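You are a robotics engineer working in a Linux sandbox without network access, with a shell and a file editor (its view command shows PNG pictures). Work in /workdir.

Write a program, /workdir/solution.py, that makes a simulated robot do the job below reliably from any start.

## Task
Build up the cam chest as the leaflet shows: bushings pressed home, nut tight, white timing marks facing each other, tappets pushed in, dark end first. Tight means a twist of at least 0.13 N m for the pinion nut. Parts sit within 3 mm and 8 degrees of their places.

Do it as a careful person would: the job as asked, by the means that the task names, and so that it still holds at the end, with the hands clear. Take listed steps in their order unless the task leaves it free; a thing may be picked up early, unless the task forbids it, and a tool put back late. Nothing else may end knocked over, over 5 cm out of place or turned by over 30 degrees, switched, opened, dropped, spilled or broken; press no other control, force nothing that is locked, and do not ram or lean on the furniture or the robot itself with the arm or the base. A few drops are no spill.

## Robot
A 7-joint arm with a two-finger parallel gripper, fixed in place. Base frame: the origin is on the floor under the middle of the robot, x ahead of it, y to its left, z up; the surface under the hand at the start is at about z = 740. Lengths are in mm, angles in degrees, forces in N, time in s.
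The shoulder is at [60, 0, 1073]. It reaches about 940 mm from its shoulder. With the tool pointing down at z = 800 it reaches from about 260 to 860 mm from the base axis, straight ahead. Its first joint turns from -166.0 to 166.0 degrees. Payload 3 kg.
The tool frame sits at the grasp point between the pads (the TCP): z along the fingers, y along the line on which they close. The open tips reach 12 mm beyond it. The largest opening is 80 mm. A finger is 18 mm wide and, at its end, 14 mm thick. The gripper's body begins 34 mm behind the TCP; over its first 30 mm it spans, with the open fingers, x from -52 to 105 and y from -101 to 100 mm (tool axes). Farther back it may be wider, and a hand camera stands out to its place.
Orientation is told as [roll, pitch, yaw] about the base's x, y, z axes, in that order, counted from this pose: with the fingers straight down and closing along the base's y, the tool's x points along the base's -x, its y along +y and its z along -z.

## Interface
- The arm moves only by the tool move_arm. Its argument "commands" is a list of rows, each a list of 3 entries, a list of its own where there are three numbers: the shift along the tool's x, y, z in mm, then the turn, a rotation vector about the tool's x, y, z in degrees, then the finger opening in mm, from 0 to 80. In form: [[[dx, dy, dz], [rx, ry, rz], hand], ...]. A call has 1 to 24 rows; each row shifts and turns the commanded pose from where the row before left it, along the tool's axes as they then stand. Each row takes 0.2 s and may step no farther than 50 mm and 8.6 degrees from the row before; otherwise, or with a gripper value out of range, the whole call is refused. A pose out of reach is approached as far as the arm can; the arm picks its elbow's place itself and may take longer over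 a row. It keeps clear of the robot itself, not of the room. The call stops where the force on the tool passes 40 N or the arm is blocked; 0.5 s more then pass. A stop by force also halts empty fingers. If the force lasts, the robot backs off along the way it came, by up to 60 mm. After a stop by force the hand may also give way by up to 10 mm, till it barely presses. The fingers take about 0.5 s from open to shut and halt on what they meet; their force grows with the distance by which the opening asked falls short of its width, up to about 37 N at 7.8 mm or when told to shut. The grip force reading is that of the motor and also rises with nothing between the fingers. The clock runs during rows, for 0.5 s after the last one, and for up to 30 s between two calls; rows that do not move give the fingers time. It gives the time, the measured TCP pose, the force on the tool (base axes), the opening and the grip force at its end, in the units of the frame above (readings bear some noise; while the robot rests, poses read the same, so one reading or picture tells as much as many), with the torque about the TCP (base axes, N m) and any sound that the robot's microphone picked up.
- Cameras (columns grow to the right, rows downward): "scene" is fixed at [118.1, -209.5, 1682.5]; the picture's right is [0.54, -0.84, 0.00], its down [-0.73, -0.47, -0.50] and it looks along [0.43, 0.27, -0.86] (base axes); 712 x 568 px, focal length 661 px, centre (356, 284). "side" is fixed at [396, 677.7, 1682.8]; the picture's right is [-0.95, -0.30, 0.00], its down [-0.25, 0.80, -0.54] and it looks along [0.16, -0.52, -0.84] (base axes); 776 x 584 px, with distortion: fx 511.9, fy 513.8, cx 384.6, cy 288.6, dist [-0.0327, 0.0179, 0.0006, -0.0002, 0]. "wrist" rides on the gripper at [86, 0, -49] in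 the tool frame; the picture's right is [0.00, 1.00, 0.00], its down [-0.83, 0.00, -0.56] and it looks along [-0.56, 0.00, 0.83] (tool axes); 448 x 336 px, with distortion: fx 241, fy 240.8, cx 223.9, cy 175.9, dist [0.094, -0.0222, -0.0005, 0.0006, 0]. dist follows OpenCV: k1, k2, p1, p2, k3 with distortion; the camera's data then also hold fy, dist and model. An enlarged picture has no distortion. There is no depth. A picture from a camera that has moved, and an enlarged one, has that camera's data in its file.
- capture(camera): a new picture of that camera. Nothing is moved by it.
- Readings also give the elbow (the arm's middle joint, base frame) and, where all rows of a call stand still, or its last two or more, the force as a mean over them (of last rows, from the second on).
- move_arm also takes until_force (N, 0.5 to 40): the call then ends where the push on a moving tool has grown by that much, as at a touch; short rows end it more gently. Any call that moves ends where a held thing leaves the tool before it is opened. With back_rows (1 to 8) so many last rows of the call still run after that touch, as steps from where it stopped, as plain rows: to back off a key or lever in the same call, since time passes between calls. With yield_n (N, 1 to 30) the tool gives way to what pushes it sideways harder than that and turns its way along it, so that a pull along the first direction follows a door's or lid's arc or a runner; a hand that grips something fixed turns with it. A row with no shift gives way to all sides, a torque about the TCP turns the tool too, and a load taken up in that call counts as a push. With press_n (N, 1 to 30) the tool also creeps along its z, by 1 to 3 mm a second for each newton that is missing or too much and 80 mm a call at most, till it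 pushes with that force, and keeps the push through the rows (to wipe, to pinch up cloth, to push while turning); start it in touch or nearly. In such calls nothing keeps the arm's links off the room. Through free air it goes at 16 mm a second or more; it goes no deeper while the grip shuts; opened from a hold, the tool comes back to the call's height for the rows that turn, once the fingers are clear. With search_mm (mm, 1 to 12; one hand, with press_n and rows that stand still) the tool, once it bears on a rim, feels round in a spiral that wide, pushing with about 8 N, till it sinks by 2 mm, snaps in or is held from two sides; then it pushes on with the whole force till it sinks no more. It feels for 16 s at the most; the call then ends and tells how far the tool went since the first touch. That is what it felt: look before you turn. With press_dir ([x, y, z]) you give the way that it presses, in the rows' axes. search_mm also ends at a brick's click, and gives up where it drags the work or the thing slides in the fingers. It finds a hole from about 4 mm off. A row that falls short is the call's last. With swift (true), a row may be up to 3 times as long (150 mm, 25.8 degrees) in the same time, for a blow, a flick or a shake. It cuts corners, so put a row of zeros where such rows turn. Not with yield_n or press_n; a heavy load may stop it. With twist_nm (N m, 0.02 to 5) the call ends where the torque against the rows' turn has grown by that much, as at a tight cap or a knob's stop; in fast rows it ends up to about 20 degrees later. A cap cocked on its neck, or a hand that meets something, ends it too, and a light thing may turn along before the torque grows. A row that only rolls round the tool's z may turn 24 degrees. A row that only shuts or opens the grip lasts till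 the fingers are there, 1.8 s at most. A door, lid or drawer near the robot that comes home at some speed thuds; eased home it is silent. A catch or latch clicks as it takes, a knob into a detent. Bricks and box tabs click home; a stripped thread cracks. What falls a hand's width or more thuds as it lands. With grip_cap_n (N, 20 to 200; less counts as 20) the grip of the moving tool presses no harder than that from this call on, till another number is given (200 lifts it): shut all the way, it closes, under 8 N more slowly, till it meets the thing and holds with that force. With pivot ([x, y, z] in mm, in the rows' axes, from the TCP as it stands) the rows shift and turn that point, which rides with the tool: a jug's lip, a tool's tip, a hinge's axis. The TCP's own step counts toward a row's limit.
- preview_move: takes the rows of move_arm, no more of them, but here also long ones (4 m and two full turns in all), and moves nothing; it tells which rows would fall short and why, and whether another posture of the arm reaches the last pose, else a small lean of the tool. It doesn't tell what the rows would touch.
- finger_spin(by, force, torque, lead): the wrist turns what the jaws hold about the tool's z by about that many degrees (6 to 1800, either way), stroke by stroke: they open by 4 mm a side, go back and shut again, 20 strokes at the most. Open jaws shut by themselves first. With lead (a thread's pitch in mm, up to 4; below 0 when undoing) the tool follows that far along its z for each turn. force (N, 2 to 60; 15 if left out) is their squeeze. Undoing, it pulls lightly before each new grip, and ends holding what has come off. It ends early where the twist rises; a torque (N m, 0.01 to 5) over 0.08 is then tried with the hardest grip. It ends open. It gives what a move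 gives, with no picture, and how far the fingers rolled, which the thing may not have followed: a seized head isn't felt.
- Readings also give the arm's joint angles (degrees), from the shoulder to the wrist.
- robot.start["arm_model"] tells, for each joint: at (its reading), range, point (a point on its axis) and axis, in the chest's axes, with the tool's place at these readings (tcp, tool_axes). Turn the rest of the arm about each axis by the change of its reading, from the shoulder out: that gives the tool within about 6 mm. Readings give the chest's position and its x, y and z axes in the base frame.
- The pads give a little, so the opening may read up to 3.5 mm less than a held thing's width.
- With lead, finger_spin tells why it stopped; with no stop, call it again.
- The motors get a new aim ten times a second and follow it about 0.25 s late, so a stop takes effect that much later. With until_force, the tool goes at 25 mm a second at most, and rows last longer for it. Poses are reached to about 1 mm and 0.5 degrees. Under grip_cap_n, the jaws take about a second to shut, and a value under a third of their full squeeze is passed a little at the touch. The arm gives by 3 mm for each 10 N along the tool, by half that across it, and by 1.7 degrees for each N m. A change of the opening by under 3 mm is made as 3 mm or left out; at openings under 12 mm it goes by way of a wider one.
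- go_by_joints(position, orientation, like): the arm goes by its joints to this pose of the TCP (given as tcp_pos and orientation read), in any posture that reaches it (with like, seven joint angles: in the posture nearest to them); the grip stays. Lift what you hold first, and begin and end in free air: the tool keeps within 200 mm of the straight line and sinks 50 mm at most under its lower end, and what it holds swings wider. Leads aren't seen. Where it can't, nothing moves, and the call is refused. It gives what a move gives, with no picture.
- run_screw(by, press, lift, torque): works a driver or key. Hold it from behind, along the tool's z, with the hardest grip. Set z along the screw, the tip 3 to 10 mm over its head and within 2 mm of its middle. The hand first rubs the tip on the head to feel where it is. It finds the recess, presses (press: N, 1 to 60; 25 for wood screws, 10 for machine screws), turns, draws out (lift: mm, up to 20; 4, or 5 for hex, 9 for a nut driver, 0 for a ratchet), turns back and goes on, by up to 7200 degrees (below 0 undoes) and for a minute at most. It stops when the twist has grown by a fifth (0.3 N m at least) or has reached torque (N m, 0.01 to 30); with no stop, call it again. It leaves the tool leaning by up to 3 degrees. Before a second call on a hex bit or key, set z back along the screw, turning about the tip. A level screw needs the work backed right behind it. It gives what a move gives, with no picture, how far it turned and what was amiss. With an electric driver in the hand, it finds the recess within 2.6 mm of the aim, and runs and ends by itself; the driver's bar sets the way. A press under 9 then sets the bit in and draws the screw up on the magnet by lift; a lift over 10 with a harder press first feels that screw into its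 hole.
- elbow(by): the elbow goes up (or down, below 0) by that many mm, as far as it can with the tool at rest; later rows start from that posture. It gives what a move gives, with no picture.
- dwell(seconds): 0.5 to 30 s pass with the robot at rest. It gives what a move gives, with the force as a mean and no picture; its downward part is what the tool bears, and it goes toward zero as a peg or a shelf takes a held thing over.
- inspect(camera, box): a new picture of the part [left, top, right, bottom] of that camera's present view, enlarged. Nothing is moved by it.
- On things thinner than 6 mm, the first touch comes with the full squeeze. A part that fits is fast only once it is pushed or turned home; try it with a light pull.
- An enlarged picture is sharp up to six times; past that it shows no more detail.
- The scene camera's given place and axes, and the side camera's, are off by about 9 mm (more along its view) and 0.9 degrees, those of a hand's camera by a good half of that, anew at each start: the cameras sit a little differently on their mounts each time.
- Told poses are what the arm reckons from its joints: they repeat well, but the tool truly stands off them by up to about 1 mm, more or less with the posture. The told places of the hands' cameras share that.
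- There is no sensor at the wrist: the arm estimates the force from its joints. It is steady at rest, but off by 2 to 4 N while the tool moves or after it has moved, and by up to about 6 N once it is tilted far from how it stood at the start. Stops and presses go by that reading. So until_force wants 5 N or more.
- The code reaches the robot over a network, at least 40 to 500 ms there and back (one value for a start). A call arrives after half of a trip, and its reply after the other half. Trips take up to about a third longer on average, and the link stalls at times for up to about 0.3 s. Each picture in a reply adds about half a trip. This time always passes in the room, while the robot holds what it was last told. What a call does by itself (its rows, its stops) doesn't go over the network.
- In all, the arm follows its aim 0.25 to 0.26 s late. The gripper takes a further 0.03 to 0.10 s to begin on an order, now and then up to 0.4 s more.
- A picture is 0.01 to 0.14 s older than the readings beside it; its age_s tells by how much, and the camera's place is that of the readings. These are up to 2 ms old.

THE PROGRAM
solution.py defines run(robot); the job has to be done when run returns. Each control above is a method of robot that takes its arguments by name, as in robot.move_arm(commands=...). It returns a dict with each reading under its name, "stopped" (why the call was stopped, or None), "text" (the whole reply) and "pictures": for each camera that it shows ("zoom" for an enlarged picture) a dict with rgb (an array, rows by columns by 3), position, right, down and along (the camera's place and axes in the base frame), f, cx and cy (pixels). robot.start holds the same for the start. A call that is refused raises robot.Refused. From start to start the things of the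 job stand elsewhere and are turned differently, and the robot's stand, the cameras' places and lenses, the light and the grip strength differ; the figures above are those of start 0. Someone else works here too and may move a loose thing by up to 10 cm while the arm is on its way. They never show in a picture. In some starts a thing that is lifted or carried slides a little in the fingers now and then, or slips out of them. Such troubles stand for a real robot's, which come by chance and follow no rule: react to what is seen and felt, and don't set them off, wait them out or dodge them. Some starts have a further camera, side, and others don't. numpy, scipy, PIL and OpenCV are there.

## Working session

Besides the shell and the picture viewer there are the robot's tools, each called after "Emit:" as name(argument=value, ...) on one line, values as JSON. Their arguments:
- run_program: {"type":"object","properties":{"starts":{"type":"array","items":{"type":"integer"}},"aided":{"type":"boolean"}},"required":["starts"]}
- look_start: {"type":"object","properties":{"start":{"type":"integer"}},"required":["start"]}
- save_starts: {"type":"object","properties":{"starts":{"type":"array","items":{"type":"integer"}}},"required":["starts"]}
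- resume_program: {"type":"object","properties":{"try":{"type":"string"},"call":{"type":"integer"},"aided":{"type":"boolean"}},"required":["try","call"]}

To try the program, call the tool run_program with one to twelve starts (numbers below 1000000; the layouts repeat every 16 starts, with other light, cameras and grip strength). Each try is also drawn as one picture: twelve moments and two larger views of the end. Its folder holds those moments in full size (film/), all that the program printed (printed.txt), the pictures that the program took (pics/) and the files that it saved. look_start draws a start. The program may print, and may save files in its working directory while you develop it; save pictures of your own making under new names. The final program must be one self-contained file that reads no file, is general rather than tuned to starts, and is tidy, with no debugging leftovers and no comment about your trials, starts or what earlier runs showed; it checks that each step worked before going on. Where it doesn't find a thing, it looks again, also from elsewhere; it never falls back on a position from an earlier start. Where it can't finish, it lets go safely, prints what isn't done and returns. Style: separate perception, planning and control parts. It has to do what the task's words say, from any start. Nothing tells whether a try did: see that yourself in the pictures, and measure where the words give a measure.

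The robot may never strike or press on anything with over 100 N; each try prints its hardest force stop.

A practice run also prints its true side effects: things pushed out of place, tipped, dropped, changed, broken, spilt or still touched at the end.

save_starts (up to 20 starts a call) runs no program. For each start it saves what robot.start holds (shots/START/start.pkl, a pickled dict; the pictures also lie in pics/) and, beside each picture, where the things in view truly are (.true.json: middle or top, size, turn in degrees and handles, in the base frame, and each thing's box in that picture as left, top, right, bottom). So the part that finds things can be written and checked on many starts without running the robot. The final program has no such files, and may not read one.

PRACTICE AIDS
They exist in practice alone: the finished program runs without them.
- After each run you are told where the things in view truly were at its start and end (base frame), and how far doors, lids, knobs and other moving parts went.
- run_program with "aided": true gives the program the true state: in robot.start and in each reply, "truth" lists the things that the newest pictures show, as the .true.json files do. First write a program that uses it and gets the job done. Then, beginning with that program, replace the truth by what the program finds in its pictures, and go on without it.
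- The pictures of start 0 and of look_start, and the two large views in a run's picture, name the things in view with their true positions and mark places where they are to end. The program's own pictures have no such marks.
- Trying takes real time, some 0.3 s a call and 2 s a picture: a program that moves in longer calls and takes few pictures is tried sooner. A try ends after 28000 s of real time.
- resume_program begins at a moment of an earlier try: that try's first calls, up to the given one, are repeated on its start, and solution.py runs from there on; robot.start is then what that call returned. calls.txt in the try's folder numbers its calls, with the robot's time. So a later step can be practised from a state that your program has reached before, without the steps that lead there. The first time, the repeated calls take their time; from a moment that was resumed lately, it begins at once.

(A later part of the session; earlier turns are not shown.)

```bash
cd /workdir; cat src/a_geometry.py src/b_drawings.py
```

```text
"""Builds up the cam chest: bushings, worm, pinion, nut, cam gears, shims and tappets.

The file has five parts: geometry, the drawings of the parts, perception, planning and control;
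the job at its end puts them together. Lengths are in mm, angles in degrees, forces in N.
"""
import itertools
from dataclasses import dataclass, field, replace
from functools import cache, cached_property

import cv2
import numpy as np
from scipy import ndimage
from scipy.optimize import least_squares
from scipy.spatial.transform import Rotation

# ======================================================================================
# Geometry
# ======================================================================================

EX, EY, EZ = np.eye(3)
DOWN = np.diag([-1.0, 1.0, -1.0])


def vec(*values):
    return np.array(values, float)


def norm(v):
    return np.linalg.norm(v, axis=-1)


def unit(v):
    v = np.asarray(v, float)
    return v / np.maximum(norm(v), 1e-12)[..., None]


def wrap(angle, period=360.0):
    return (angle + period / 2) % period - period / 2


def heading(v):
    return float(np.degrees(np.arctan2(v[1], v[0])))


def level(angle):
    """The level unit vector with that heading."""
    a = np.radians(angle)
    return np.stack([np.cos(a), np.sin(a), np.zeros_like(a)], -1)


def angle_between(a, b):
    return float(np.degrees(np.arccos(np.clip(unit(a) @ unit(b), -1, 1))))


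def turn(rotvec):
    """The matrix of a rotation vector in degrees."""
    return cv2.Rodrigues(np.radians(np.asarray(rotvec, float)))[0]


def turn_of(matrix):
    return Rotation.from_matrix(matrix).as_rotvec(degrees=True)


def yawed(angle):
    return turn(angle * EZ)


def swing(a, b):
    """The smallest rotation that takes direction a to direction b."""
    axis = np.cross(a, b)
    if norm(axis) < 1e-9:
        axis = np.cross(a, EX if abs(a[0]) < 0.9 else EY)
    return turn(unit(axis) * angle_between(a, b))


class Pose:
    """A place p and axes R (as columns)."""

    def __init__(self, p=(0, 0, 0), R=np.eye(3)):
        self.p, self.R = np.array(p, float), np.array(R, float)

    def __matmul__(self, other):
        if isinstance(other, Pose):
            return Pose(self @ other.p, self.R @ other.R)
        return np.asarray(other, float) @ self.R.T + self.p

    def inverse(self):
        return Pose(-self.p @ self.R, self.R.T)

    def local(self, points):
        return (np.asarray(points, float) - self.p) @ self.R

    def shifted(self, by):
        return Pose(self.p + by, self.R)

    def raised(self, by):
        return self.shifted(by * EZ)

    def turned(self, rotation, about):
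        return Pose(about + rotation @ (self.p - about), rotation @ self.R)

    def towards(self, other, share):
        return Pose(self.p + share * (other.p - self.p),
                    self.R @ turn(share * turn_of(self.R.T @ other.R)))

    @property
    def axis(self):
        return self.R[:, 2]

    @property
    def yaw(self):
        return heading(swing(self.axis, EZ) @ self.R[:, 0])


def hand_down(place, yaw):
    """The tool's pose with the fingers straight down."""
    return Pose(place, yawed(yaw) @ DOWN)


class Kinematics:
    """The arm's joints, for choosing poses that it reaches with its elbow up."""

    STRETCHED = 38.0

    def __init__(self, start):
        model = start["arm_model"]
        chest = Pose(start["chest position"], np.array(start["chest axes"]).T)
        self.at = np.array(model["at"], float)
        self.low, self.high = np.array(model["range"], float).T
        self.points = chest @ model["point"]
        self.axes = unit(np.array(model["axis"]) @ chest.R.T)
        self.tool = chest @ Pose(model["tcp"], Rotation.from_matrix(np.array(model["tool_axes"]).T).as_matrix())
        self.shoulder, self.wrist = self.points[0], self.tool.local(self.points[5])
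        self.span = norm(self.forward(vec(0, 0, 0, self.STRETCHED, 0, 0, 0))[1][5] - self.shoulder)

    def forward(self, joints):
        """The tool's pose, and a point and the direction of each joint's axis."""
        R, p = np.eye(3), np.zeros(3)
        points, axes = np.empty((7, 3)), np.empty((7, 3))
        for i, change in enumerate(joints - self.at):
            points[i], axes[i] = R @ self.points[i] + p, R @ self.axes[i]
            R = R @ turn(self.axes[i] * change)
            p = points[i] - R @ self.points[i]
        return Pose(p, R) @ self.tool, points, axes

    def is_too_far(self, pose):
        """Whether the wrist would be out of reach, however the last joint were turned."""
        shoulder = pose.local(self.shoulder)
        return np.hypot(norm(shoulder[:2]) - norm(self.wrist[:2]), shoulder[2] - self.wrist[2]) > self.span

    def solve(self, pose, seed=None):
        """Joint angles for a pose: the nearest to a seed, else with the elbow up. None if out of reach."""
        pull = vec(0, 0, 0.5, 0, 0.05, 0, 0) if seed is None else np.zeros(7)
        if seed is None:
            bearing = heading(pose.p - 200 * pose.axis - self.shoulder)
            roll = heading(swing(pose.axis, -EZ) @ -pose.R[:, 0])
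            seed = vec(bearing, 20, 0, 115, 0, 45, bearing - roll)
        joints = np.array(seed, float)
        for count in range(24):
            now, points, axes = self.forward(joints)
            error = np.r_[(pose.p - now.p) / 300, cv2.Rodrigues(pose.R @ now.R.T)[0].ravel()]
            if norm(error) < 3e-4:
                middle = (self.low + self.high) / 2
                return middle + wrap(joints - middle)
            J = np.c_[np.cross(axes, now.p - points) / 300, axes].T
            wish = -np.radians(joints) * pull * (count < 8)
            step = np.degrees(wish + J.T @ np.linalg.solve(J @ J.T + 1e-4 * np.eye(6), error - J @ wish))
            joints += step * min(1.0, 25 / np.abs(step).max())
        return None

    def margin(self, joints):
        """Degrees left to the nearest joint stop or to a stretched elbow."""
        if joints is None:
            return -np.inf
        return min((joints - self.low).min(), (self.high - joints).min(), joints[3] - self.STRETCHED)


# ======================================================================================
# Drawings: the measures of the chest and the parts, and the edges that a camera sees of them
# ======================================================================================

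def ring(centre, radius, ex=EX, ey=EY, spacing=1.5):
    """Points and tangents along a circle, as an array (n, 2, 3)."""
    count = max(12, int(2 * np.pi * radius / spacing))
    a = ((np.arange(count) + 0.5) * 2 * np.pi / count)[:, None]
    return np.stack([centre + radius * (np.cos(a) * ex + np.sin(a) * ey), np.cos(a) * ey - np.sin(a) * ex], 1)


def stroke(a, b, spacing=1.5):
    """Points and tangents along a straight edge."""
    a, b = np.asarray(a, float), np.asarray(b, float)
    count = max(2, int(norm(b - a) / spacing))
    share = ((np.arange(count) + 1) / (count + 1))[:, None]
    return np.stack([a + share * (b - a), np.tile(unit(b - a), (count, 1))], 1)


def polygon(corners, spacing=1.5):
    return np.vstack([stroke(corners[i - 1], corners[i], spacing) for i in range(len(corners))])


def placed(edges, pose):
    return np.stack([pose @ edges[:, 0], edges[:, 1] @ pose.R.T], 1)


class Box:
    """A solid box between two corners, given in some frame."""

    def __init__(self, low, high, frame=Pose()):
        low, high = np.array(low, float), np.array(high, float)
        self.frame, self.half = frame @ Pose((low + high) / 2), np.abs(high - low) / 2

    def moved(self, pose):
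        return Box(-self.half, self.half, pose @ self.frame)

    def as_prism(self):
        """A frame, half the sides of a box, and how far its upright sides are rounded outward."""
        return self.frame, self.half, 0.0

    def distance(self, points):
        over = np.abs(self.frame.local(points)) - self.half
        return norm(np.maximum(over, 0)) + np.minimum(over.max(-1), 0)

    def hides(self, points, eye, grow=0.0):
        """Which points the box hides from the eye."""
        start = self.frame.local(points)
        way = self.frame.local(eye) - start + 1e-9
        a, b = (-self.half - grow - start) / way, (self.half + grow - start) / way
        enter, leave = np.minimum(a, b).max(-1), np.maximum(a, b).min(-1)
        return (enter < leave) & (leave > 0) & (enter < 1)

    def skin(self, spacing):
        """Points all over the box's faces."""
        steps = [np.linspace(-h, h, int(np.ceil(2 * h / spacing)) + 1) for h in self.half]
        grid = np.stack(np.meshgrid(*steps), -1).reshape(-1, 3)
        return self.frame @ grid[(np.abs(grid) > self.half - 1e-6).any(1)]


class Tube:
    """A cylinder round the z axis of some frame. It can be seen through its bore, but not reached through."""

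    def __init__(self, radius, low, high, bore=0.0, frame=Pose()):
        self.radius, self.low, self.high, self.bore, self.frame = radius, low, high, bore, frame

    def moved(self, pose):
        return Tube(self.radius, self.low, self.high, self.bore, pose @ self.frame)

    def as_prism(self):
        return self.frame @ Pose((self.low + self.high) / 2 * EZ), (self.high - self.low) / 2 * EZ, self.radius

    def distance(self, points):
        local = self.frame.local(points)
        out = norm(local[..., :2]) - self.radius
        over = np.maximum(self.low - local[..., 2], local[..., 2] - self.high)
        return np.hypot(np.maximum(out, 0), np.maximum(over, 0)) + np.minimum(np.maximum(out, over), 0)

    def hides(self, points, eye, grow=0.0):
        start = self.frame.local(points)
        way = self.frame.local(eye) - start + 1e-9
        ends = np.clip((vec(self.low - grow, self.high + grow) - start[:, 2:]) / way[:, 2:], 0, 1)
        enter, leave = ends.min(1), ends.max(1)
        nearest = np.clip(-(start * way)[:, :2].sum(1) / (way * way)[:, :2].sum(1), enter, leave)
        radii = norm(start[:, :2] + np.stack([nearest, enter, leave])[..., None] * way[:, :2])
        return (enter < leave) & (radii[0] < self.radius + grow) & (radii.max(0) > self.bore - grow)

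    def skin(self, spacing):
        levels = np.linspace(self.low, self.high, int(np.ceil((self.high - self.low) / spacing)) + 1)
        return self.frame @ np.vstack([ring(z * EZ, self.radius, spacing=spacing)[:, 0] for z in levels])


def unhidden(edges, eye, solids, grow=0.0):
    for solid in solids:
        edges = edges[~solid.hides(edges[:, 0], eye, grow)]
    return edges


def rectangle(low, high, height, spacing=1.5):
    return polygon([(low[0], low[1], height), (high[0], low[1], height),
                    (high[0], high[1], height), (low[0], high[1], height)], spacing)


def around(edges, angles):
    """Copies of the edges, turned about z."""
    return np.vstack([placed(edges, Pose(R=yawed(angle))) for angle in angles])


class Chest:
    """The cam chest. Its frame lies on the bench between the two middle bores, x towards the leaflet."""

    FLOOR, WALL_TOP, BLOCK_TOP, PLATE_TOP = 40.0, 66.5, 75.05, 12.6
    BORE_RADIUS, GUIDE_HEIGHT, GUIDE_INNER, GUIDE_OUTER = 10.2, 56.9, 36.0, 60.0
    SEATS = {
        "red": Pose((21.32, 79.31, 0), yawed(-22.5)),
        "yellow": Pose((0, 27.85, 0), yawed(-22.5)),
        "green": Pose((0, -27.85, 0), yawed(22.5)),
        "blue": Pose((21.32, -79.31, 0), yawed(22.5)),
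    }
    SHAFT = vec(41.36, 20.57, 0)
    BOSSES = [(21.32, -137.2), (68.25, -113.35), (103.35, 20.55), (68.25, 113.35), (21.32, 137.2)]
    WALL = [(-12, -123), (10, -133), (36, -131), (57, -120), (72, -98), (99, 9), (98, 35), (69, 106), (55, 122),
            (35, 132), (10, 133), (-12, 123)]

    def __init__(self):
        self.patches = {name: seat @ vec(-48, 0, self.BLOCK_TOP) for name, seat in self.SEATS.items()}
        self.solids = [Box((-self.GUIDE_OUTER, -24 * side, 0), (-self.GUIDE_INNER, 80 * side, self.BLOCK_TOP),
                           self.SEATS[name]) for name, side in (("yellow", 1), ("green", -1))]
        for a, b in itertools.pairwise(np.array(self.WALL, float)):
            frame = Pose((*a, 0), yawed(heading(b - a)))
            self.solids.append(Box((-1, -5, 0), (norm(b - a) + 1, 4, self.WALL_TOP), frame))
        self.solids += [Tube(7, 0, self.WALL_TOP, frame=Pose((x, y, 0))) for x, y in self.BOSSES]
        self.solids += [tube.moved(Pose(self.SHAFT)) for tube in SHAFT.solids]
        self.screens = [*self.solids, Box((-20, -110, 0), (60, 110, self.FLOOR - 1.5))]
        self.solids += [Box((-75, -149, 0), (115, 149, self.PLATE_TOP)), Box((-58, -40, 0), (85, 40, self.FLOOR)),
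                        Box((-20, -110, 0), (60, 110, self.FLOOR))]
        self.solids += [Tube(7, 0, 17.5, frame=Pose((x, y, 0))) for x in (-62, 103) for y in (-137, 137)]
        patch = rectangle((-55, -7), (-41, 7), self.BLOCK_TOP)
        self.middle = vec(0, 0, 0)
        self.lines = np.vstack([placed(patch, seat) for seat in self.SEATS.values()]
                               + [ring(vec(x, y, self.WALL_TOP), 2.45, spacing=0.5) for x, y in self.BOSSES])

    def edges(self, eye):
        return np.vstack([self.lines, ring(self.SHAFT + SHAFT.length * EZ, 2.95, spacing=0.5)])


@dataclass(eq=False)
class Kind:
    """A sort of part. All are round: z runs along the axis, up from the end that goes in first.

    A part that is fitted and timed has the chest's x and y axes.
    """

    name: str
    solids: list
    rings: list
    flanks: list
    face: tuple
    details: np.ndarray = field(default_factory=lambda: np.zeros((0, 2, 3)))
    spins: tuple = (0,)
    tilts: tuple = (0,)
    colour: str = ""
    marks: tuple = ()
    mark_radii: tuple = ()
    reversible: bool = False

    def __post_init__(self):
        self.length = max(tube.high for tube in self.solids)
        self.radius = max(tube.radius for tube in self.solids)
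        self.middle = self.length / 2 * EZ
        self.lines = np.vstack([self.details] + [ring(z * EZ, radius) for radius, z in self.rings])

    def edges(self, eye):
        """The edges and outlines that can be seen from there."""
        lines = [self.lines]
        for radius, low, high in self.flanks:
            aside = np.degrees(np.arccos(min(1.0, radius / (norm(eye[:2]) + 1e-9))))
            if angle_between(eye - self.middle, EZ * np.sign(eye[2])) > 20:
                lines += [stroke(foot + low * EZ, foot + high * EZ) for foot in radius * level(heading(eye) + vec(aside, -aside))]
        return unhidden(np.vstack(lines), eye, self.solids, -0.15)

    def lowest(self, R):
        """The height of the part's lowest point over its origin when it has these axes."""
        return min(z * R[2, 2] - tube.radius * norm(R[:2, 2]) for tube in self.solids for z in (tube.low, tube.high))


class Pinion(Kind):
    """Its teeth are too dark to show more than their outline."""

    PITCH = 360 / 11
    TEETH = around(np.vstack([stroke((16.15, 0, 0), (16.15, 0, 10))]
                             + [stroke((12, 2.05 * side, 5 + 3.9 * end), (16.15, 0.15 * side, 5 + 4.7 * end), 1.1)
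                                for side in (1, -1) for end in (1, -1)]), 170 + PITCH * np.arange(11))

    def edges(self, eye):
        points = self.TEETH[:, 0]
        x, y, z = (points + unit(eye - points) * np.sinh(np.linspace(-2.6, 2.6, 32))[:, None, None] * 4).T
        rim = np.interp(np.abs(wrap(np.degrees(np.arctan2(y, x)) - 170, self.PITCH)), (0, 3.5, 11), (15.8, 14.6, 10.2))
        return np.vstack([super().edges(eye), self.TEETH[~((np.hypot(x, y) < rim) & (np.abs(z - 5) < 4.2)).any(1)]])


@dataclass(eq=False)
class Thing:
    """A part or a fixture, where it is, and how well the pictures bear that out."""

    kind: object
    pose: Pose
    support: float = 1.0

    @property
    def middle(self):
        return self.pose @ self.kind.middle

    @property
    def solids(self):
        return [solid.moved(self.pose) for solid in self.kind.solids]

    def ways_round(self):
        """The part itself and, if its ends are alike, the same part counted from its other end; the more upright first."""
        reversed_part = replace(self, pose=self.pose @ Pose(self.kind.length * EZ, turn(180 * EX)))
        return sorted([self, reversed_part], key=lambda way: -way.pose.axis[2]) if self.kind.reversible else [self]


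def cam_gear(colour, marks):
    return Kind(f"{colour} cam gear",
                solids=[Tube(7.15, 0, 17), Tube(12.5, 17, 35), Tube(24.3, 40, 50), Tube(29.5, 42, 47), Tube(8.05, 50, 70.1),
                       Tube(6.9, 70.1, 72.1)],
                rings=[(7.15, 1.5), (24.3, 40), (24.2, 49.9), (19.52, 50), (8.02, 50), (8.02, 70), (6.16, 72.05)],
                flanks=[(7.15, 1.5, 17), (8.05, 50, 70)], face=(13, 50),
                details=around(rectangle((15.5, -2.15), (24.87, 2.15), 50.27), marks),
                tilts=(0, 60, 35, 135), colour=colour, marks=marks, mark_radii=(17, 18.5, 21, 23))


SHAFT = Kind("shaft", solids=[Tube(7, 0, 78.5), Tube(4, 78.5, 92.3), Tube(2.95, 92.3, 94.4)],
             rings=[(2.95, 94.4)], flanks=[(4, 82, 92)], face=(2, 94.4),
             details=polygon([(4.9, -5.05, 40), (4.9, 5.05, 40), (4.9, 5.05, 78.6), (4.9, -5.05, 78.6)]))
GEARS = {"yellow": cam_gear("yellow", (-90, -10, 67.5)), "red": cam_gear("red", (-112.5,)),
         "green": cam_gear("green", (90, -67.5)), "blue": cam_gear("blue", (112.5,))}
BUSHING = Kind("bushing", solids=[Tube(9.85, 0, 11.6, 7.28), Tube(12.85, 11.6, 18.65, 7.28), Tube(12.85, 18.65, 20, 8.44)],
               rings=[(7.28, 0), (9.8, 0.9), (12.85, 11.65), (12.8, 20), (8.44, 20), (7.28, 18.65)],
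               flanks=[(9.85, 0.9, 11.6), (12.85, 11.6, 20)], face=(10.7, 20), tilts=(0, 78, 180, 30), colour="bronze")
WORM = Kind("worm", solids=[Tube(11.9, 0, 31, 8.4), Tube(13.2, 7, 24, 8.4)],
            rings=[(8.33, 0.1), (11.85, 0.1), (11.85, 30.9), (8.33, 30.9), (7.37, 29.8), (7.37, 1.2)],
            flanks=[(11.9, 0, 5), (11.9, 26, 31)], face=(10.1, 31), tilts=(0, 90, 22, 68), colour="steel", reversible=True)
PINION = Pinion("pinion", solids=[Tube(10.4, 0, 10, 7.5), Tube(16, 1.5, 8.5, 7.5)], rings=[(10.41, 0), (10.41, 10)],
                flanks=[], face=(9, 10),
                details=np.vstack([around(rectangle((7.94, -1.13), (15.73, 1.13), 10.2, 1.0), [170]),
                                   *(stroke((4.8, -5.8, z), (4.8, 5.8, z)) for z in (0, 10)),
                                   [edge for z in (0, 10) for edge in ring(z * EZ, 7.53) if edge[0, 0] < 4.8]]),
                spins=(0, 11, 22), tilts=(0, 90, 180, 20, 160), colour="steel", marks=(170,), mark_radii=(9, 11, 13, 14.5))
NUT = Kind("nut", solids=[Tube(8.2, 0, 11, 4.7), Tube(9.45, 5, 6, 8.2)], rings=[(4.76, 0), (4.76, 11)], flanks=[],
           face=(6.5, 11), details=np.vstack([polygon(9.45 * level(np.arange(6) * 60.0) + z * EZ) for z in (0, 11)]),
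           spins=(0, 15, 30, 45), tilts=(0, 90, 30, 60), colour="steel", reversible=True)
SHIM = Kind("shim", solids=[Tube(13.39, 0, 3, 9.1)], rings=[(13.36, 0), (9.06, 0), (13.36, 3), (9.06, 3)], flanks=[],
            face=(11.2, 3), colour="brass", reversible=True)
TAPPET = Kind("tappet", solids=[Tube(7.5, 0, 8.7), Tube(9.75, 8.7, 66)],
              rings=[(7.5, 1.9), (9.65, 8.9), (9.7, 50), (9.7, 53), (9.62, 65)],
              flanks=[(7.5, 2, 8), (9.75, 8.7, 65)], face=(5, 66), tilts=(90,))


class Fixture:
    """Something that stands on the bench and must be left alone. Its outlines are level; its slots hold parts of one kind."""

    def __init__(self, name, solids, outlines, more=(), load=None, slots=()):
        self.name, self.solids, self.outlines, self.load, self.slots = name, solids, outlines, load, slots
        self.lines, self.middle = np.vstack([*outlines, *more]), vec(0, 0, 0)

    def edges(self, eye):
        return np.vstack([self.lines, *(placed(self.load.edges(slot.local(eye)), slot) for slot in self.slots)])


def tray(name, size, pegs=(), holes=(), rests=(), outlines=(), **load):
    corner, height = vec(*size[:2]) / 2, size[2]
    solids = [Box((*-corner, 0), (*corner, height)), *rests] + [Tube(r, 0, top, frame=Pose((0, y, 0))) for y, r, top in pegs]
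    plate = np.vstack([rectangle(-corner, corner, height, 3)] + [ring(vec(x, y, height), 7.6) for x, y in holes])
    return Fixture(name, solids, [plate, *outlines], [ring(vec(0, y, top), r, spacing=0.7) for y, r, top in pegs], **load)


def leaflet():
    card = Pose((0, 0, 4.3), turn(28.4 * EY))
    sides = [placed(stroke((0, y, 0), (0, y, 200), 3), card) for y in (-210, 210)]
    return Fixture("leaflet", [Box((0, -211, -4), (6, 211, 300), card), Box((0, -211, 0), (160, 211, 6))],
                   [placed(stroke((0, -210, 0), (0, 210, 0), 3), card)], sides)


ROW = (-69, -23, 23, 69)
LEAFLET = leaflet()
TRAYS = [
    tray("tappet tray", (70, 190, 7.8), rests=[Box((x - 4, y - 9, 0), (x + 4, y + 9, 22)) for x in (-20, 20) for y in ROW],
         outlines=[np.vstack([rectangle((-33, y - 9.7), (24.3, y + 9.7), 27, 3) for y in ROW])],
         load=TAPPET, slots=[Pose((33, y, 27), turn(-90 * EY)) for y in ROW]),
    tray("shim tray", (45, 190, 7.8), rests=[Box((-13, y - 9, 0), (13, y + 9, 15.7)) for y in ROW],
         outlines=[np.vstack([ring(vec(0, y, 19), 13.4, spacing=2) for y in ROW])],
         load=SHIM, slots=[Pose((0, y, 15.7)) for y in ROW]),
    tray("gear tray", (140, 150, 21.8), holes=itertools.product((-40, 40), (-45, 45))),
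    tray("bushing tray", (50, 190, 7.8), pegs=[(y, 4.3, 15) for y in ROW]),
    tray("worm tray", (50, 190, 7.8), pegs=[(65, 3.4, 19), (0, 2.3, 15)]),
]
NEEDED = {**dict.fromkeys(GEARS.values(), 1), BUSHING: 4, WORM: 1, NUT: 1, PINION: 1, SHIM: 4, TAPPET: 4}

TOLD_CAMERA = Pose((86, 0, -48.7), np.array([[0, 1, 0], [-0.8268, 0, -0.5625], [-0.5625, 0, 0.8268]]).T)
FINGER_TIP = 12.0
HAND_BODY = [Box((-18, -101, -64), (18, 101, -34)), Box((-32, -103, -104), (32, 103, -64)),
             Box((-52, -18, -86), (-28, 18, -46)), Box((32, -14, -104), (100, 14, -68)),
             Box((-15, -13, -33), (15, 13, -4), TOLD_CAMERA)]


def finger_boxes(opening):
    """The two fingers in the tool's frame: each is thin at its end and thicker at its root."""
    half = opening / 2
    return [box for side in (1, -1) for box in (
        Box((-9, side * half, -7), (9, side * (half + 14.5), FINGER_TIP)),
        Box((-10, side * half, -14), (10, side * (half + 19.5), -7)),
        Box((-10.5, side * (half + 5), -34), (10.5, side * (half + 26), -14)))]
```

```bash
cd /workdir; sed -n 1,290p src/c_perception.py
```

```text
# ======================================================================================
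# Perception
# ======================================================================================

class Mount:
    """How the hand camera truly sits, counted from its told place, and how it renders grey."""

    def __init__(self):
        self.error = Pose()
        self.white = np.float32([1, 0.85, 0.71])


def grain_of(image, strictness=1.0):
    """Each pixel's edge as a complex number: twice the direction across it, and a length from 0 (none) to 1."""
    across, down = (cv2.Sobel(image, cv2.CV_32F, *order, scale=1 / 8) for order in ((1, 0), (0, 1)))

    def total(product):
        return cv2.transform(product, np.ones((1, 3), np.float32))

    xx, yy, xy = total(across * across), total(down * down), total(across * down)
    faint = strictness * (1.5 + 0.02 * np.sqrt(total(image * image)))
    grain = (xx - yy + 2j * xy) / (xx + yy + faint ** 2 + 0.3 * cv2.blur(xx + yy, (5, 5)))
    grain[[0, -1]] = grain[:, [0, -1]] = 0
    return grain.astype(np.complex64)


class View:
    """One undistorted picture of the hand camera."""

    def __init__(self, picture, mount, opening):
        self.rgb = np.asarray(picture["rgb"], np.uint8)
        axes = np.array([picture["right"], picture["down"], picture["along"]], float).T
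        self.told = Pose(picture["position"], Rotation.from_matrix(axes).as_matrix())
        self.mount = mount
        self.f = float(picture["f"])
        self.centre = vec(picture["cx"], picture["cy"]) - 0.5
        self.size = vec(self.rgb.shape[1], self.rgb.shape[0])
        self.tool = self.told @ TOLD_CAMERA.inverse()
        self.fingers = [box.moved(self.tool) for box in finger_boxes(opening)]

    @cached_property
    def smooth(self):
        return cv2.GaussianBlur(self.rgb.astype(np.float32), (0, 0), 0.8)

    @cached_property
    def grain(self):
        return grain_of(self.smooth) * self.clear_of(self.fingers)

    def clear_of(self, solids):
        """A mask of the pixels that show none of these solids."""
        coarse = np.stack(np.meshgrid(*(np.arange(1.5, n, 4) for n in self.size)), -1)
        points = (self.camera.p + 1000 * self.rays(coarse)).reshape(-1, 3)
        hidden = np.any([solid.hides(points, self.camera.p, 1) for solid in solids], 0).reshape(coarse.shape[:2])
        return cv2.resize(hidden.astype(np.float32), self.rgb.shape[1::-1]) == 0

    @property
    def camera(self):
        return self.told @ self.mount.error

    def project(self, points):
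        local = self.camera.local(points)
        return self.centre + self.f * local[..., :2] / np.maximum(local[..., 2:], 1.0)

    def shows(self, pixels, border=3):
        return ((pixels >= border) & (pixels <= self.size - 1 - border)).all(-1)

    def scale(self, point):
        """Pixels per mm at that point."""
        return self.f / max(self.camera.local(point)[2], 1.0)

    def rays(self, pixels):
        flat = (np.asarray(pixels, float) - self.centre) / self.f
        return np.concatenate([flat, np.ones_like(flat[..., :1])], -1) @ self.camera.R.T

    def onto_level(self, pixels, height):
        eye, rays = self.camera.p, self.rays(pixels)
        return eye + rays * (height - eye[2]) / np.minimum(rays[..., 2:], -1e-3)

    def sees(self, point, border=3, screens=()):
        return bool(self.shows(self.project(point), border)
                    and not any(solid.hides(point[None], self.camera.p)[0] for solid in [*self.fingers, *screens]))

    def agreement(self, pixels, normals, shifts):
        """How well the picture's grain follows these edges, for each shift of them: about 0 by chance, 1 at best."""
        stride = vec(1, self.size[0])
        grain = self.grain.take((np.rint(pixels) @ stride).astype(int) + (np.rint(shifts) @ stride).astype(int)[:, None], mode="clip")
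        wanted = (normals[:, 0] - 1j * normals[:, 1]) ** 2
        wanted -= wanted.sum() / max(len(wanted), 1)
        return (grain @ wanted.astype(np.complex64)).real / max(np.abs(wanted).sum(), 30)

    def sample(self, pixels):
        """The colours at an array (rows, columns, 2) of pixels."""
        return cv2.remap(self.smooth, pixels.astype(np.float32), None, cv2.INTER_LINEAR, borderMode=cv2.BORDER_REPLICATE)

    def trace(self, shape, pose, screens=()):
        """The shape's visible edges: their points, their pixels and their normals in the picture."""
        eye = self.camera.p
        edges = unhidden(placed(shape.edges(pose.local(eye)), pose), eye, [*self.fingers, *screens], 0.7)
        pixels = self.project(edges[:, 0])
        along = unit(self.project(edges[:, 0] + 0.05 * edges[:, 1]) - pixels)
        keep = self.shows(pixels)
        return edges[keep, 0], pixels[keep], along[keep, ::-1] * (-1, 1)

    def nearest_edges(self, pixels, normals, reach):
        """Along each normal, the offset of the likeliest edge within about `reach` pixels, and a weight for it."""
        step = 0.5 if reach < 3 else 1.0
        offsets = np.arange(-np.ceil(2.5 * reach + 2), np.ceil(2.5 * reach + 2) + 0.1, step)
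        line = pixels[:, None] + offsets[:, None] * normals[:, None]
        aside = 1.5 * normals[:, None, ::-1] * (-1, 1)
        left, middle, right = self.sample(line - aside), self.sample(line), self.sample(line + aside)
        profile = (left + middle + right) / 3
        across = norm(profile[:, 2:] - profile[:, :-2]) / (2 * step)
        along = norm(right - left)[:, 1:-1] / 3
        faint = 2.0 + 0.025 * norm(profile[:, 1:-1])
        strength = across ** 2 / (across ** 2 + 3 * along ** 2 + faint ** 2)
        peak = (across[:, 1:-1] >= across[:, :-2]) & (across[:, 1:-1] > across[:, 2:])
        weights = peak * strength[:, 1:-1] * np.exp(-0.5 * (offsets[2:-2] / reach) ** 2)
        rows, best = np.arange(len(pixels)), weights.argmax(1)
        a, b, c = (across[rows, best + k] for k in range(3))
        return offsets[best + 2] + 0.5 * step * np.clip((a - c) / np.minimum(a - 2 * b + c, -1e-6), -1, 1), weights[rows, best]

    def misfit(self, shape, pose, reach, screens=()):
        """Edge points, the directions in which the picture would shift them, by how many mm, and weights."""
        points, pixels, normals = self.trace(shape, pose, screens)
        if len(points) == 0:
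            return np.zeros((0, 3)), np.zeros((0, 3)), np.zeros(0), np.zeros(0)
        camera = self.camera
        scales = self.f / camera.local(points)[:, 2]
        offsets, weights = self.nearest_edges(pixels, normals, max(0.9, reach * scales.mean()))
        depthward = -((pixels - self.centre) * normals).sum(1) / self.f
        return points, np.c_[normals, depthward] @ camera.R.T, offsets / scales, weights


def motion_rows(points, directions, about):
    """How far a shift (mm) and a turn (degrees) about a point carry each point along its direction."""
    return np.c_[directions, np.radians(np.cross(points - about, directions))]


def fit_pose(shape, pose, views, reaches, freedom, screens=(), about=None):
    """Moves a shape onto the edges in the views. Freedom: how far it may shift and turn in each axis of the frame `about`.

    Gives the pose and its support: the share of the edges that the pictures bear out, in the direction where it is least.
    """
    middle, size = pose @ shape.middle, norm(shape.lines[:, 0] - shape.middle).max()
    about = about or Pose(middle)
    before = [[solid for solid in screens if solid.hides(middle[None], view.camera.p, size)[0]] for view in views]
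    stiffness = np.diag(1 / np.maximum(np.array(freedom, float), 1e-4) ** 2)
    moved = np.zeros(6)
    for reach in reaches:
        misfits = [view.misfit(shape, pose, reach, solids) for view, solids in zip(views, before)]
        if sum(len(misfit[0]) for misfit in misfits) < 10:
            return pose, 0.0
        points, directions, gaps, weights = map(np.concatenate, zip(*misfits))
        rows = motion_rows(about.local(points), directions @ about.R, moved[:3])
        weighted = rows.T * weights / (3 * reach) ** 2
        step = np.linalg.solve(weighted @ rows + stiffness, weighted @ gaps - stiffness @ moved)
        pose = pose.turned(turn(about.R @ step[3:]), about @ moved[:3]).shifted(about.R @ step[:3])
        moved += step
    shares = np.linalg.solve(directions.T @ directions + np.eye(3), directions.T * weights @ directions + weights.mean() * np.eye(3))
    return pose, float(np.linalg.eigvals(shares).real.min()) * min(1, len(points) / 40)


def calibrate_roughly(chest, pose, sightings, mount):
    """Makes the chest's poses as spotted in single views agree, by moving the camera's mount."""
    marks = np.array([*chest.patches.values(), *(vec(x, y, chest.WALL_TOP) for x, y in chest.BOSSES)])
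    seen = [(view, view.project(spotted @ marks)) for view, spotted in sightings]

    def unpack(x):
        mount.error = Pose(x[4:7], turn(x[7:]))
        return Pose(pose.p + x[:3], yawed(x[3]) @ pose.R)

    def misses(x):
        points = unpack(x) @ marks
        return np.concatenate([(view.project(points) - pixels).ravel() for view, pixels in seen]
                              + [x / vec(20, 20, 10, 5, 8, 8, 8, 0.7, 0.7, 0.7)])

    return unpack(least_squares(misses, np.zeros(10), loss="soft_l1").x)


def calibrate(chest, pose, views, mount):
    """Fits the chest's pose and the camera's mount together to views from several sides."""
    stiffness = np.diag(1 / vec(20, 20, 5, 1e-3, 1e-3, 5, 8, 8, 8, 1, 1, 1) ** 2)
    support = 0.0
    for reach in (2, 1.5, 1, 1, 0.7, 0.5, 0.4, 0.4):
        rows, gaps, weights = [], [], []
        for view in views:
            points, directions, gap, weight = view.misfit(chest, pose, reach)
            camera = view.camera
            rows.append(np.c_[motion_rows(points, directions, pose.p),
                              -motion_rows(camera.local(points), directions @ camera.R, 0)])
            gaps.append(gap)
            weights.append(weight)
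        rows, gaps, weights = np.vstack(rows), np.concatenate(gaps), np.concatenate(weights)
        weighted = rows.T * weights / (3 * reach) ** 2
        step = np.linalg.solve(weighted @ rows + stiffness, weighted @ gaps)
        pose = pose.turned(turn(step[3:6]), pose.p).shifted(step[:3])
        mount.error = mount.error @ Pose(step[6:9], turn(step[9:]))
        support = float(weights.mean())
    return pose, support


PAINTS = ("red", "yellow", "green", "blue")
COLOURS = {
    "red": ((-16, 16), (0.4, 1)), "yellow": ((38, 64), (0.45, 1)), "green": ((80, 165), (0.22, 1)), "blue": ((195, 255), (0.3, 1)),
    "bronze": ((15, 41), (0.42, 1)), "brass": ((39, 70), (0.3, 1)), "steel": ((0, 360), (0, 0.42)),
}


def colour_mask(rgb, name):
    """Where an image has that colour's range of hue and saturation."""
    hue, saturation, value = cv2.split(cv2.cvtColor(np.asarray(rgb, np.float32) / 255, cv2.COLOR_RGB2HSV))
    (low, high), (palest, deepest) = COLOURS[name]
    return ((hue - low) % 360 <= high - low) & (saturation >= palest) & (saturation <= deepest) & (value > 0.06)


def colour_spots(view, name, height, smallest, largest):
    """Where spots of that colour and area (in square mm) would lie at that height."""
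    _, _, stats, middles = cv2.connectedComponentsWithStats(colour_mask(view.smooth / view.mount.white, name).astype(np.uint8))
    spots = view.onto_level(middles[1:], height)
    return [spot for spot, area in zip(spots, stats[1:, cv2.CC_STAT_AREA])
            if smallest < area / view.scale(spot) ** 2 < largest]


def spot_chest(chest, view, bench):
    """The chest's rough pose from the pattern of its four coloured patches, or None."""
    spots = {name: colour_spots(view, name, bench + chest.BLOCK_TOP, 40, 450) for name in PAINTS}
    best, best_count = None, 2.2
    for first, second in itertools.combinations(PAINTS, 2):
        span = chest.patches[second] - chest.patches[first]
        for a, b in itertools.product(spots[first], spots[second]):
            if abs(norm(b - a) / norm(span) - 1) < 0.12:
                R = yawed(heading(b - a) - heading(span))
                pose = Pose((a + b) / 2 - R @ (chest.patches[first] + span / 2), R)
                count = sum(np.exp(-(norm(np.array(spots[name]) - pose @ patch).min() / 14) ** 2)
                            for name, patch in chest.patches.items() if spots[name])
                if count > best_count:
                    best, best_count = pose, count
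    if best is None:
        return None
    pose, support = fit_pose(chest, best, [view], (5, 4, 3, 2, 1.5, 1, 1), (20, 20, 20, 0, 0, 5))
    return pose if support > 0.28 else None


def guess_chest(overview, bench):
    """A first guess at the chest: on the bench where the fixed camera looks."""
    eye, gaze = np.array(overview["position"]), np.array(overview["along"])
    place = eye + gaze * (bench - eye[2]) / gaze[2]
    return Thing(Chest(), Pose(place, yawed(heading(place))))


def grain_map(views, frame, low, high, height, cell):
    """The views' mean grain on a level plane: columns run along the frame's x, rows along its y."""
    size = tuple(np.ceil((np.array(high) - low) / cell).astype(int).tolist())
    total, count = np.zeros(size[::-1], np.complex64), np.full(size[::-1], 0.5, np.float32)
    for view in views:
        camera = view.camera
        plane = np.c_[cell * camera.R.T @ frame.R[:, :2], camera.local(frame @ vec(*low, height))]
        to_picture = np.r_[view.f * plane[:2] + np.outer(view.centre, plane[2]), plane[2:]]
        flags = cv2.INTER_LINEAR | cv2.WARP_INVERSE_MAP
        seen = cv2.erode(cv2.warpPerspective(view.clear_of(view.fingers).astype(np.uint8), to_picture, size, flags=flags), None)
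        left, top, width, depth = cv2.boundingRect(seen)
        if min(width, depth) > 5:
            part = np.s_[top:top + depth, left:left + width]
            total[part] += seen[part] * grain_of(cv2.warpPerspective(view.smooth, to_picture, size, flags=flags)[part])
            count += seen
    return total / count


def find_fixture(fixture, views, frame, low, high, yaws, taken=()):
    """A fixture where it is likeliest between two corners of a frame on the bench, away from those taken."""
    cell, reach = 2.0, int(norm(fixture.outlines[0][:, 0, :2]).max() / 2) + 2
    grains = [grain_map(views, frame, low, high, outline[0, 0, 2], cell) for outline in fixture.outlines]
    grain = cv2.copyMakeBorder(np.dstack(grains).view(np.float32), *[reach] * 4, cv2.BORDER_CONSTANT)
    best = best_yaw = 0
    for yaw in yaws:
        stencil = np.zeros((2 * reach + 1, 2 * reach + 1, len(grains)), np.complex64)
        for layer, outline in enumerate(fixture.outlines):
            points, tangents = placed(outline, Pose(R=yawed(yaw))).transpose(1, 2, 0)
            columns, rows = np.rint(points[:2] / cell).astype(int) + reach
            np.add.at(stencil, (rows, columns, layer), (tangents[1] - 1j * tangents[0]) ** 2 / len(outline))
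        score = cv2.matchTemplate(grain, stencil.view(np.float32), cv2.TM_CCORR)
        best, best_yaw = np.maximum(score, best), np.where(score > best, yaw, best_yaw)
    poses = [frame @ Pose((*(low + cell * pixel), 0), yawed(best_yaw[pixel[1], pixel[0]] + flip))
             for pixel in peaks(best, 12, 0.05) for flip in (0, 180)]
    poses = [pose for pose in poses if all(other.solids[0].distance(pose.p) > 15 for other in taken)]

    def best_fit(starts):
        fits = []
```

```bash
cd /workdir; sed -n 290,560p src/c_perception.py
```

```text
        fits = []
        for pose in starts:
            near = [view for view in views if view.shows(view.project(pose @ fixture.lines[::10, 0])).mean() > 0.2]
            fits.append(Thing(fixture, *fit_pose(fixture, pose, near, (3, 2, 1, 1), (8, 8, 0, 0, 0, 3))))
        return max(fits, key=lambda fit: fit.support)

    rough = best_fit(poses[:6] or [frame]).pose
    return best_fit([rough @ Pose((x, y, 0)) for x, y in itertools.product((0, -8, 8), repeat=2)])


def peaks(score, spacing, least):
    """The pixels with the highest scores, best first, no two nearer than the spacing."""
    score, found = score.astype(np.float32), []
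    while (best := cv2.minMaxLoc(score))[1] > least:
        found.append(best[3])
        cv2.circle(score, best[3], int(spacing), least - 1, -1)
    return np.array(found, int).reshape(-1, 2)


def busy_spots(view, height, known):
    """Pixels round which edges of all directions gather, as at a small part, away from the known solids."""
    scale = view.scale(view.onto_level(view.size / 2, height))
    clear = view.clear_of([*known, *view.fingers])
    grain = grain_of(view.smooth, 2.0)
    grain *= np.abs(grain) * clear
    real, imaginary, size = cv2.split(cv2.GaussianBlur(np.dstack([grain.real, grain.imag, np.abs(grain)]), (0, 0), 7 * scale))
    busy = size - np.hypot(real, imaginary)
    return peaks(busy * (busy > 0.85 * ndimage.maximum_filter(busy, int(9 * scale))), 16 * scale, 0.045)


def spin_by_marks(kind, pose, views, screens=()):
    """Turns a gear about its axis till its white marks lie where the views show them."""
    angles = np.arange(360.0)
    spots = (np.array(kind.mark_radii)[:, None, None] * level(angles) + (kind.face[1] + 0.3) * EZ).reshape(-1, 3)
    total, count = np.zeros(360), np.full(360, 0.5)
    for view in views:
        eye, pixels = view.camera.p, view.project(pose @ spots).reshape(-1, 360, 2)
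        hidden = np.any([solid.hides(pose @ spots, eye) for solid in [*Thing(kind, pose).solids, *view.fingers, *screens]], 0)
        seen = (view.shows(pixels) & ~hidden.reshape(-1, 360)).all(0)
        pale = np.log((view.sample(pixels) / view.mount.white).min(-1) + 8)
        contrast = pale - np.maximum(np.roll(pale, 14, 1), np.roll(pale, -14, 1))
        total += seen * np.sort(contrast, 0)[:3].mean(0).clip(0)
        count += seen
    white = ndimage.gaussian_filter1d(total / count, 3, mode="wrap")
    score = sum(np.interp(angles + mark, angles, white, period=360) for mark in kind.marks)
    return pose @ Pose(R=yawed(angles[score.argmax()]))


def fit_part(kind, pose, views, screens=(), freedom=(4, 4, 4, 15, 15, 15), about=None, spin_known=False):
    """A part at its exact pose, from a rough one."""
    pose, _ = fit_pose(kind, pose, views, (2.5, 2, 1.5, 1.5, 1, 1), freedom, screens, about)
    starts = [pose]
    if kind.marks and pose.axis[2] > -0.1:
        starts = [pose] * spin_known + [spin_by_marks(kind, pose, views, screens)]
    fits = [fit_pose(kind, start, views, (1.5, 1, 0.7, 0.5, 0.4, 0.4), freedom, screens, about) for start in starts]
    return Thing(kind, *max(fits, key=lambda fit: fit[1]))


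def sight_in_hand(kind, hold, contact, view, screens):
    """A held part's pose in the tool's frame, as a view shows it. It may have slid along the pads or turned between them.

    One view tells little of the distance along its line of sight, so any but an upright slide counts only where it is plain.
    """
    held = view.tool @ hold
    pads = Pose(held @ contact, view.tool.R @ turn(heading(view.tool.R[2, ::-2]) * EY))
    if len(view.trace(kind, held, screens)[0]) < 40:
        return hold

    def best_fit(starts, slide):
        starts = [held.turned(turn(pitch * pads.R[:, 1]), pads.p).shifted(pads.R @ (aside, 0, up)) for aside, up, pitch in starts]
        fits = [fit_pose(kind, start, [view], (2.5, 2, 1.5, 1, 1, 0.7, 0.5, 0.4), (slide, 0.15, 3, 0.5, 6, 2), screens, pads)
                for start in starts]
        return max(((support - 0.004 * norm(pose.p - held.p) - 0.003 * angle_between(pose.axis, held.axis), pose)
                    for pose, support in fits), key=lambda found: found[0])

    merit, pose = best_fit(itertools.product([0], (0, 3, -3, -6, -9), [0]), 0.3)
    freer = best_fit(itertools.product([0], (0, -4, 4), (0, -10, 10)), 4)
    if max(merit, freer[0]) < Finder.SURE:
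        freer = best_fit(itertools.product((-7, 0, 7), (-9, -3, 3, 9), range(-45, 46, 15)), 4)
    if freer[0] > merit + 0.07:
        merit, pose = freer
    return view.tool.inverse() @ pose if merit > Finder.PRESENT else hold


def rest_axes(kind, tilt):
    """The ways that a part may be turned when it rests with this tilt."""
    if tilt % 180 == 0:
        return [turn(tilt * EY) @ yawed(spin) for spin in kind.spins]
    return [yawed(yaw) @ turn(tilt * EY) @ yawed(30) for yaw in range(0, 180 if kind.reversible else 360, 12)]


def hunch_at(kind, tilt, view, pixel, bench, reach=12):
    """The resting pose near that pixel that agrees best with one view, and its score."""
    best = (-1.0, None)
    anchor = kind.face[1] * EZ if kind.colour in PAINTS else kind.middle
    for R in rest_axes(kind, tilt):
        height = bench - kind.lowest(R) + (R @ anchor)[2]
        spot = view.onto_level(pixel, height)
        _, pixels, normals = view.trace(kind, Pose(spot - R @ anchor, R))
        steps = np.arange(-int(reach * view.scale(spot)), int(reach * view.scale(spot)) + 1)
        shifts = np.stack(np.meshgrid(steps, steps), -1).reshape(-1, 2)
        every = 1 + len(pixels) // 90
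        scores = view.agreement(pixels[::every], normals[::every], shifts)
        if scores.max() > best[0]:
            best = (scores.max(), Pose(view.onto_level(pixel + shifts[scores.argmax()], height) - R @ anchor, R))
    return best


def sweep(kind, pose, view, views, screens):
    """Slides a pose found in one view along its line of sight till the other views agree best with it."""
    middle = pose @ kind.middle
    sight = view.camera.p - middle
    lifts = np.arange(-6.0, 46.0)[:, None] * sight / sight[2]
    scores, count = np.zeros(len(lifts)), 0.5
    for other in views:
        if norm(other.told.p - view.told.p) > 20 and other.sees(middle, 8, screens):
            _, pixels, normals = other.trace(kind, pose)
            scores += other.agreement(pixels, normals, other.project(middle + lifts) - other.project(middle))
            count += 1
    best = (scores - 0.002 * np.abs(lifts[:, 2])).argmax()
    return scores[best] / count, pose.shifted(lifts[best])


def has_its_colour(kind, pose, views):
    """Whether the part's face has the right colour in half of the views. Tipped metal mirrors the bench and always passes."""
    if kind.colour not in PAINTS and pose.axis[2] < 0.7:
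        return True
    votes = []
    for view in views:
        spots = unhidden(ring((kind.face[1] + 0.1) * EZ, kind.face[0]), pose.local(view.camera.p), kind.solids)
        pixels = view.project(unhidden(placed(spots, pose), view.camera.p, view.fingers)[:, 0])
        if view.shows(pixels).sum() > 5:
            colour = np.median(view.sample(pixels[view.shows(pixels)][None]), 1, keepdims=True)
            votes += [colour_mask(colour / view.mount.white, kind.colour).item()] * bool(colour.max() < 250)
    return 2 * sum(votes) >= len(votes)


def balance_white(chest, pose, views, mount):
    """Takes the bare metal between the chest's coloured patches as grey."""
    spots = pose @ np.array([seat @ vec(-48.3, y, chest.BLOCK_TOP) for seat in chest.SEATS.values() for y in (-14, 14)])
    colours = np.vstack([view.sample(view.project(spots)[None])[0][[view.sees(spot) for spot in spots]] for view in views])
    mount.white = np.median(colours / colours.max(1, keepdims=True).clip(1), 0)


class Scene:
    """What is known to be on the bench."""

    LOW, HIGH = (-280, -520), (330, 530)

    def __init__(self, chest):
        self.chest, self.fixtures, self.loose, self.fitted = chest, [], [], []

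    @property
    def bench(self):
        return self.chest.pose.p[2]

    def missing(self, kind):
        return NEEDED[kind] - sum(part.kind is kind for part in self.loose + self.fitted)

    def loose_ones(self, kind):
        return [part for part in self.loose if part.kind is kind]

    def forget(self, part):
        self.loose.remove(min(self.loose, key=lambda known: norm(known.middle - part.middle)))

    def parts_solids(self, but=()):
        return [solid for part in self.loose + self.fitted if part not in but for solid in part.solids]

    def solids(self, but=()):
        return [solid for thing in (self.chest, *self.fixtures) for solid in thing.solids] + self.parts_solids(but)

    def at_rest(self, part):
        """A fitted pose made square to the bench if it nearly is, and kept out of it."""
        pose, tilt = part.pose, angle_between(part.pose.axis, EZ)
        if abs(wrap(tilt, 90)) < 5:
            square = yawed(heading(pose.axis)) @ turn((tilt - wrap(tilt, 90)) * EY) @ EZ
            pose = pose.turned(swing(pose.axis, square), pose @ (part.kind.face[1] * EZ))
        return Thing(part.kind, pose.raised(max(0, self.bench - pose.p[2] - part.kind.lowest(pose.R))), part.support)

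    def screens(self):
        """The large solids that may hide a part."""
        return ([solid.moved(self.chest.pose) for solid in self.chest.kind.screens]
                + [thing.solids[0] for thing in self.fixtures if thing.kind is LEAFLET])

    def refit(self, part, views):
        """A part at the pose that fresh views give it."""
        screens = self.screens() + self.parts_solids()
        return self.at_rest(fit_part(part.kind, part.pose, views, screens, (3, 3, 0.5, 2, 2, 6), spin_known=True))

    def still_there(self, part, view):
        """False where the view shows that a part has left its place."""
        seen = self.refit(part, [view])
        return (seen.support > Finder.PRESENT and norm(seen.middle - part.middle) < 4
                or not view.sees(part.middle, screens=self.screens() + self.parts_solids()))

    def is_home(self, part, views):
        """Whether the views show a part all the way in its place, and turned rightly if it has marks."""
        kind, home, screens = part.kind, part.pose, self.screens() + self.parts_solids()
        seen = max((fit_part(kind, home @ Pose(out * EZ, yawed(spin)), views, screens, (0.2, 0.2, 3, 0.5, 0.5, 6), home, True)
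                    for out in (0, 4, 8) for spin in kind.spins), key=lambda fit: fit.support)
        return (seen.support > Finder.PRESENT and -4 < home.local(seen.pose.p)[2] < 2.5
                and (not kind.marks or norm(turn_of(home.R.T @ seen.pose.R)) < 7))

    def find_fixtures(self, views):
        """Finds the leaflet and the trays, and the parts that lie in the trays' slots."""
        frame = self.chest.pose
        self.fixtures = [find_fixture(LEAFLET, views, frame, (120, -350), (350, 350), np.arange(-30, 30, 0.7))]
        for fixture in TRAYS:
            self.fixtures.append(find_fixture(fixture, views, frame, self.LOW, self.HIGH, range(0, 180, 3), self.fixtures))
            for pose in [self.fixtures[-1].pose @ slot for slot in fixture.slots]:
                part = fit_part(fixture.load, pose, [view for view in views if view.sees(pose.p)], freedom=(3, 3, 2, 3, 3, 3))
                if part.support > Finder.PRESENT:
                    self.loose.append(self.at_rest(part))


class Finder:
    """Looks in a set of views for the parts that a scene is missing."""

    SURE, PRESENT, DOUBTFUL = 0.41, 0.33, 0.2

    def __init__(self, scene, views):
        self.scene, self.views, self.screens = scene, views, scene.screens()
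        self.spots = {view: busy_spots(view, scene.bench + 10, self.screens) for view in views}
        self.pass_over(scene.parts_solids())

    def pass_over(self, solids):
        """Drops the busy spots that these solids account for."""
        for view, solid in itertools.product(self.views, solids):
            pixels = self.spots[view]
            self.spots[view] = pixels[~solid.hides(view.onto_level(pixels, self.scene.bench), view.camera.p, 7)]

    def leads(self, kind, tilt):
        if kind.colour in PAINTS and tilt < 90:
            return [(view, view.project(spot)) for view in self.views
                    for spot in colour_spots(view, kind.colour, self.scene.bench + 45, 150, 1800) if view.sees(spot, 0, self.screens)]
        return [(view, pixel) for view, pixels in self.spots.items() for pixel in pixels]

    def candidates(self, kind, tilt):
        """Parts of that kind that seem to rest with about that tilt, best supported first."""
        hunches = [(*hunch_at(kind, tilt, view, pixel, self.scene.bench), view) for view, pixel in self.leads(kind, tilt)]
        swept = [(score, *sweep(kind, pose, view, self.views, self.screens))
                 for score, pose, view in sorted(hunches, key=lambda hunch: -hunch[0])[:60]]
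        parts, screens = [], self.screens + self.scene.parts_solids()
        for _, _, pose in sorted(swept, key=lambda hunch: -hunch[0] - 1.5 * hunch[1]):
            middle = pose @ kind.middle
            earlier = [part.support for part in parts if norm(part.middle - middle) < 10]
            if len(parts) < 12 and len(earlier) < 3 and max(earlier, default=0) < 0.48:
                near = [view for view in self.views if view.sees(middle, 5, self.screens)]
                parts.append(fit_part(kind, pose, near, screens))
                parts[-1].support *= 1 if has_its_colour(kind, parts[-1].pose, near) else 0.5
        return sorted(parts, key=lambda part: -part.support)

    def is_new(self, part):
        """Whether a part takes up room that nothing else does."""
        return (all(solid.distance(part.middle) > 2 for solid in self.scene.parts_solids())
                and all(fixture.solids[0].distance(part.middle) > 0 for fixture in self.scene.fixtures))

    def take_stock(self):
        """Adds the missing parts that the views show beyond doubt to the scene, and gives the doubtful ones."""
        doubtful = []
        for rank, kind in itertools.product(range(4), NEEDED):
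            if rank < len(kind.tilts) and self.scene.missing(kind):
                for part in self.candidates(kind, kind.tilts[rank]):
                    if part.support > self.SURE and self.scene.missing(kind) and self.is_new(part):
                        self.scene.loose.append(self.scene.at_rest(part))
                        self.pass_over(part.solids)
                    elif part.support > self.DOUBTFUL:
                        doubtful.append(part)
        return sorted(filter(self.is_new, doubtful), key=lambda part: -part.support)
```

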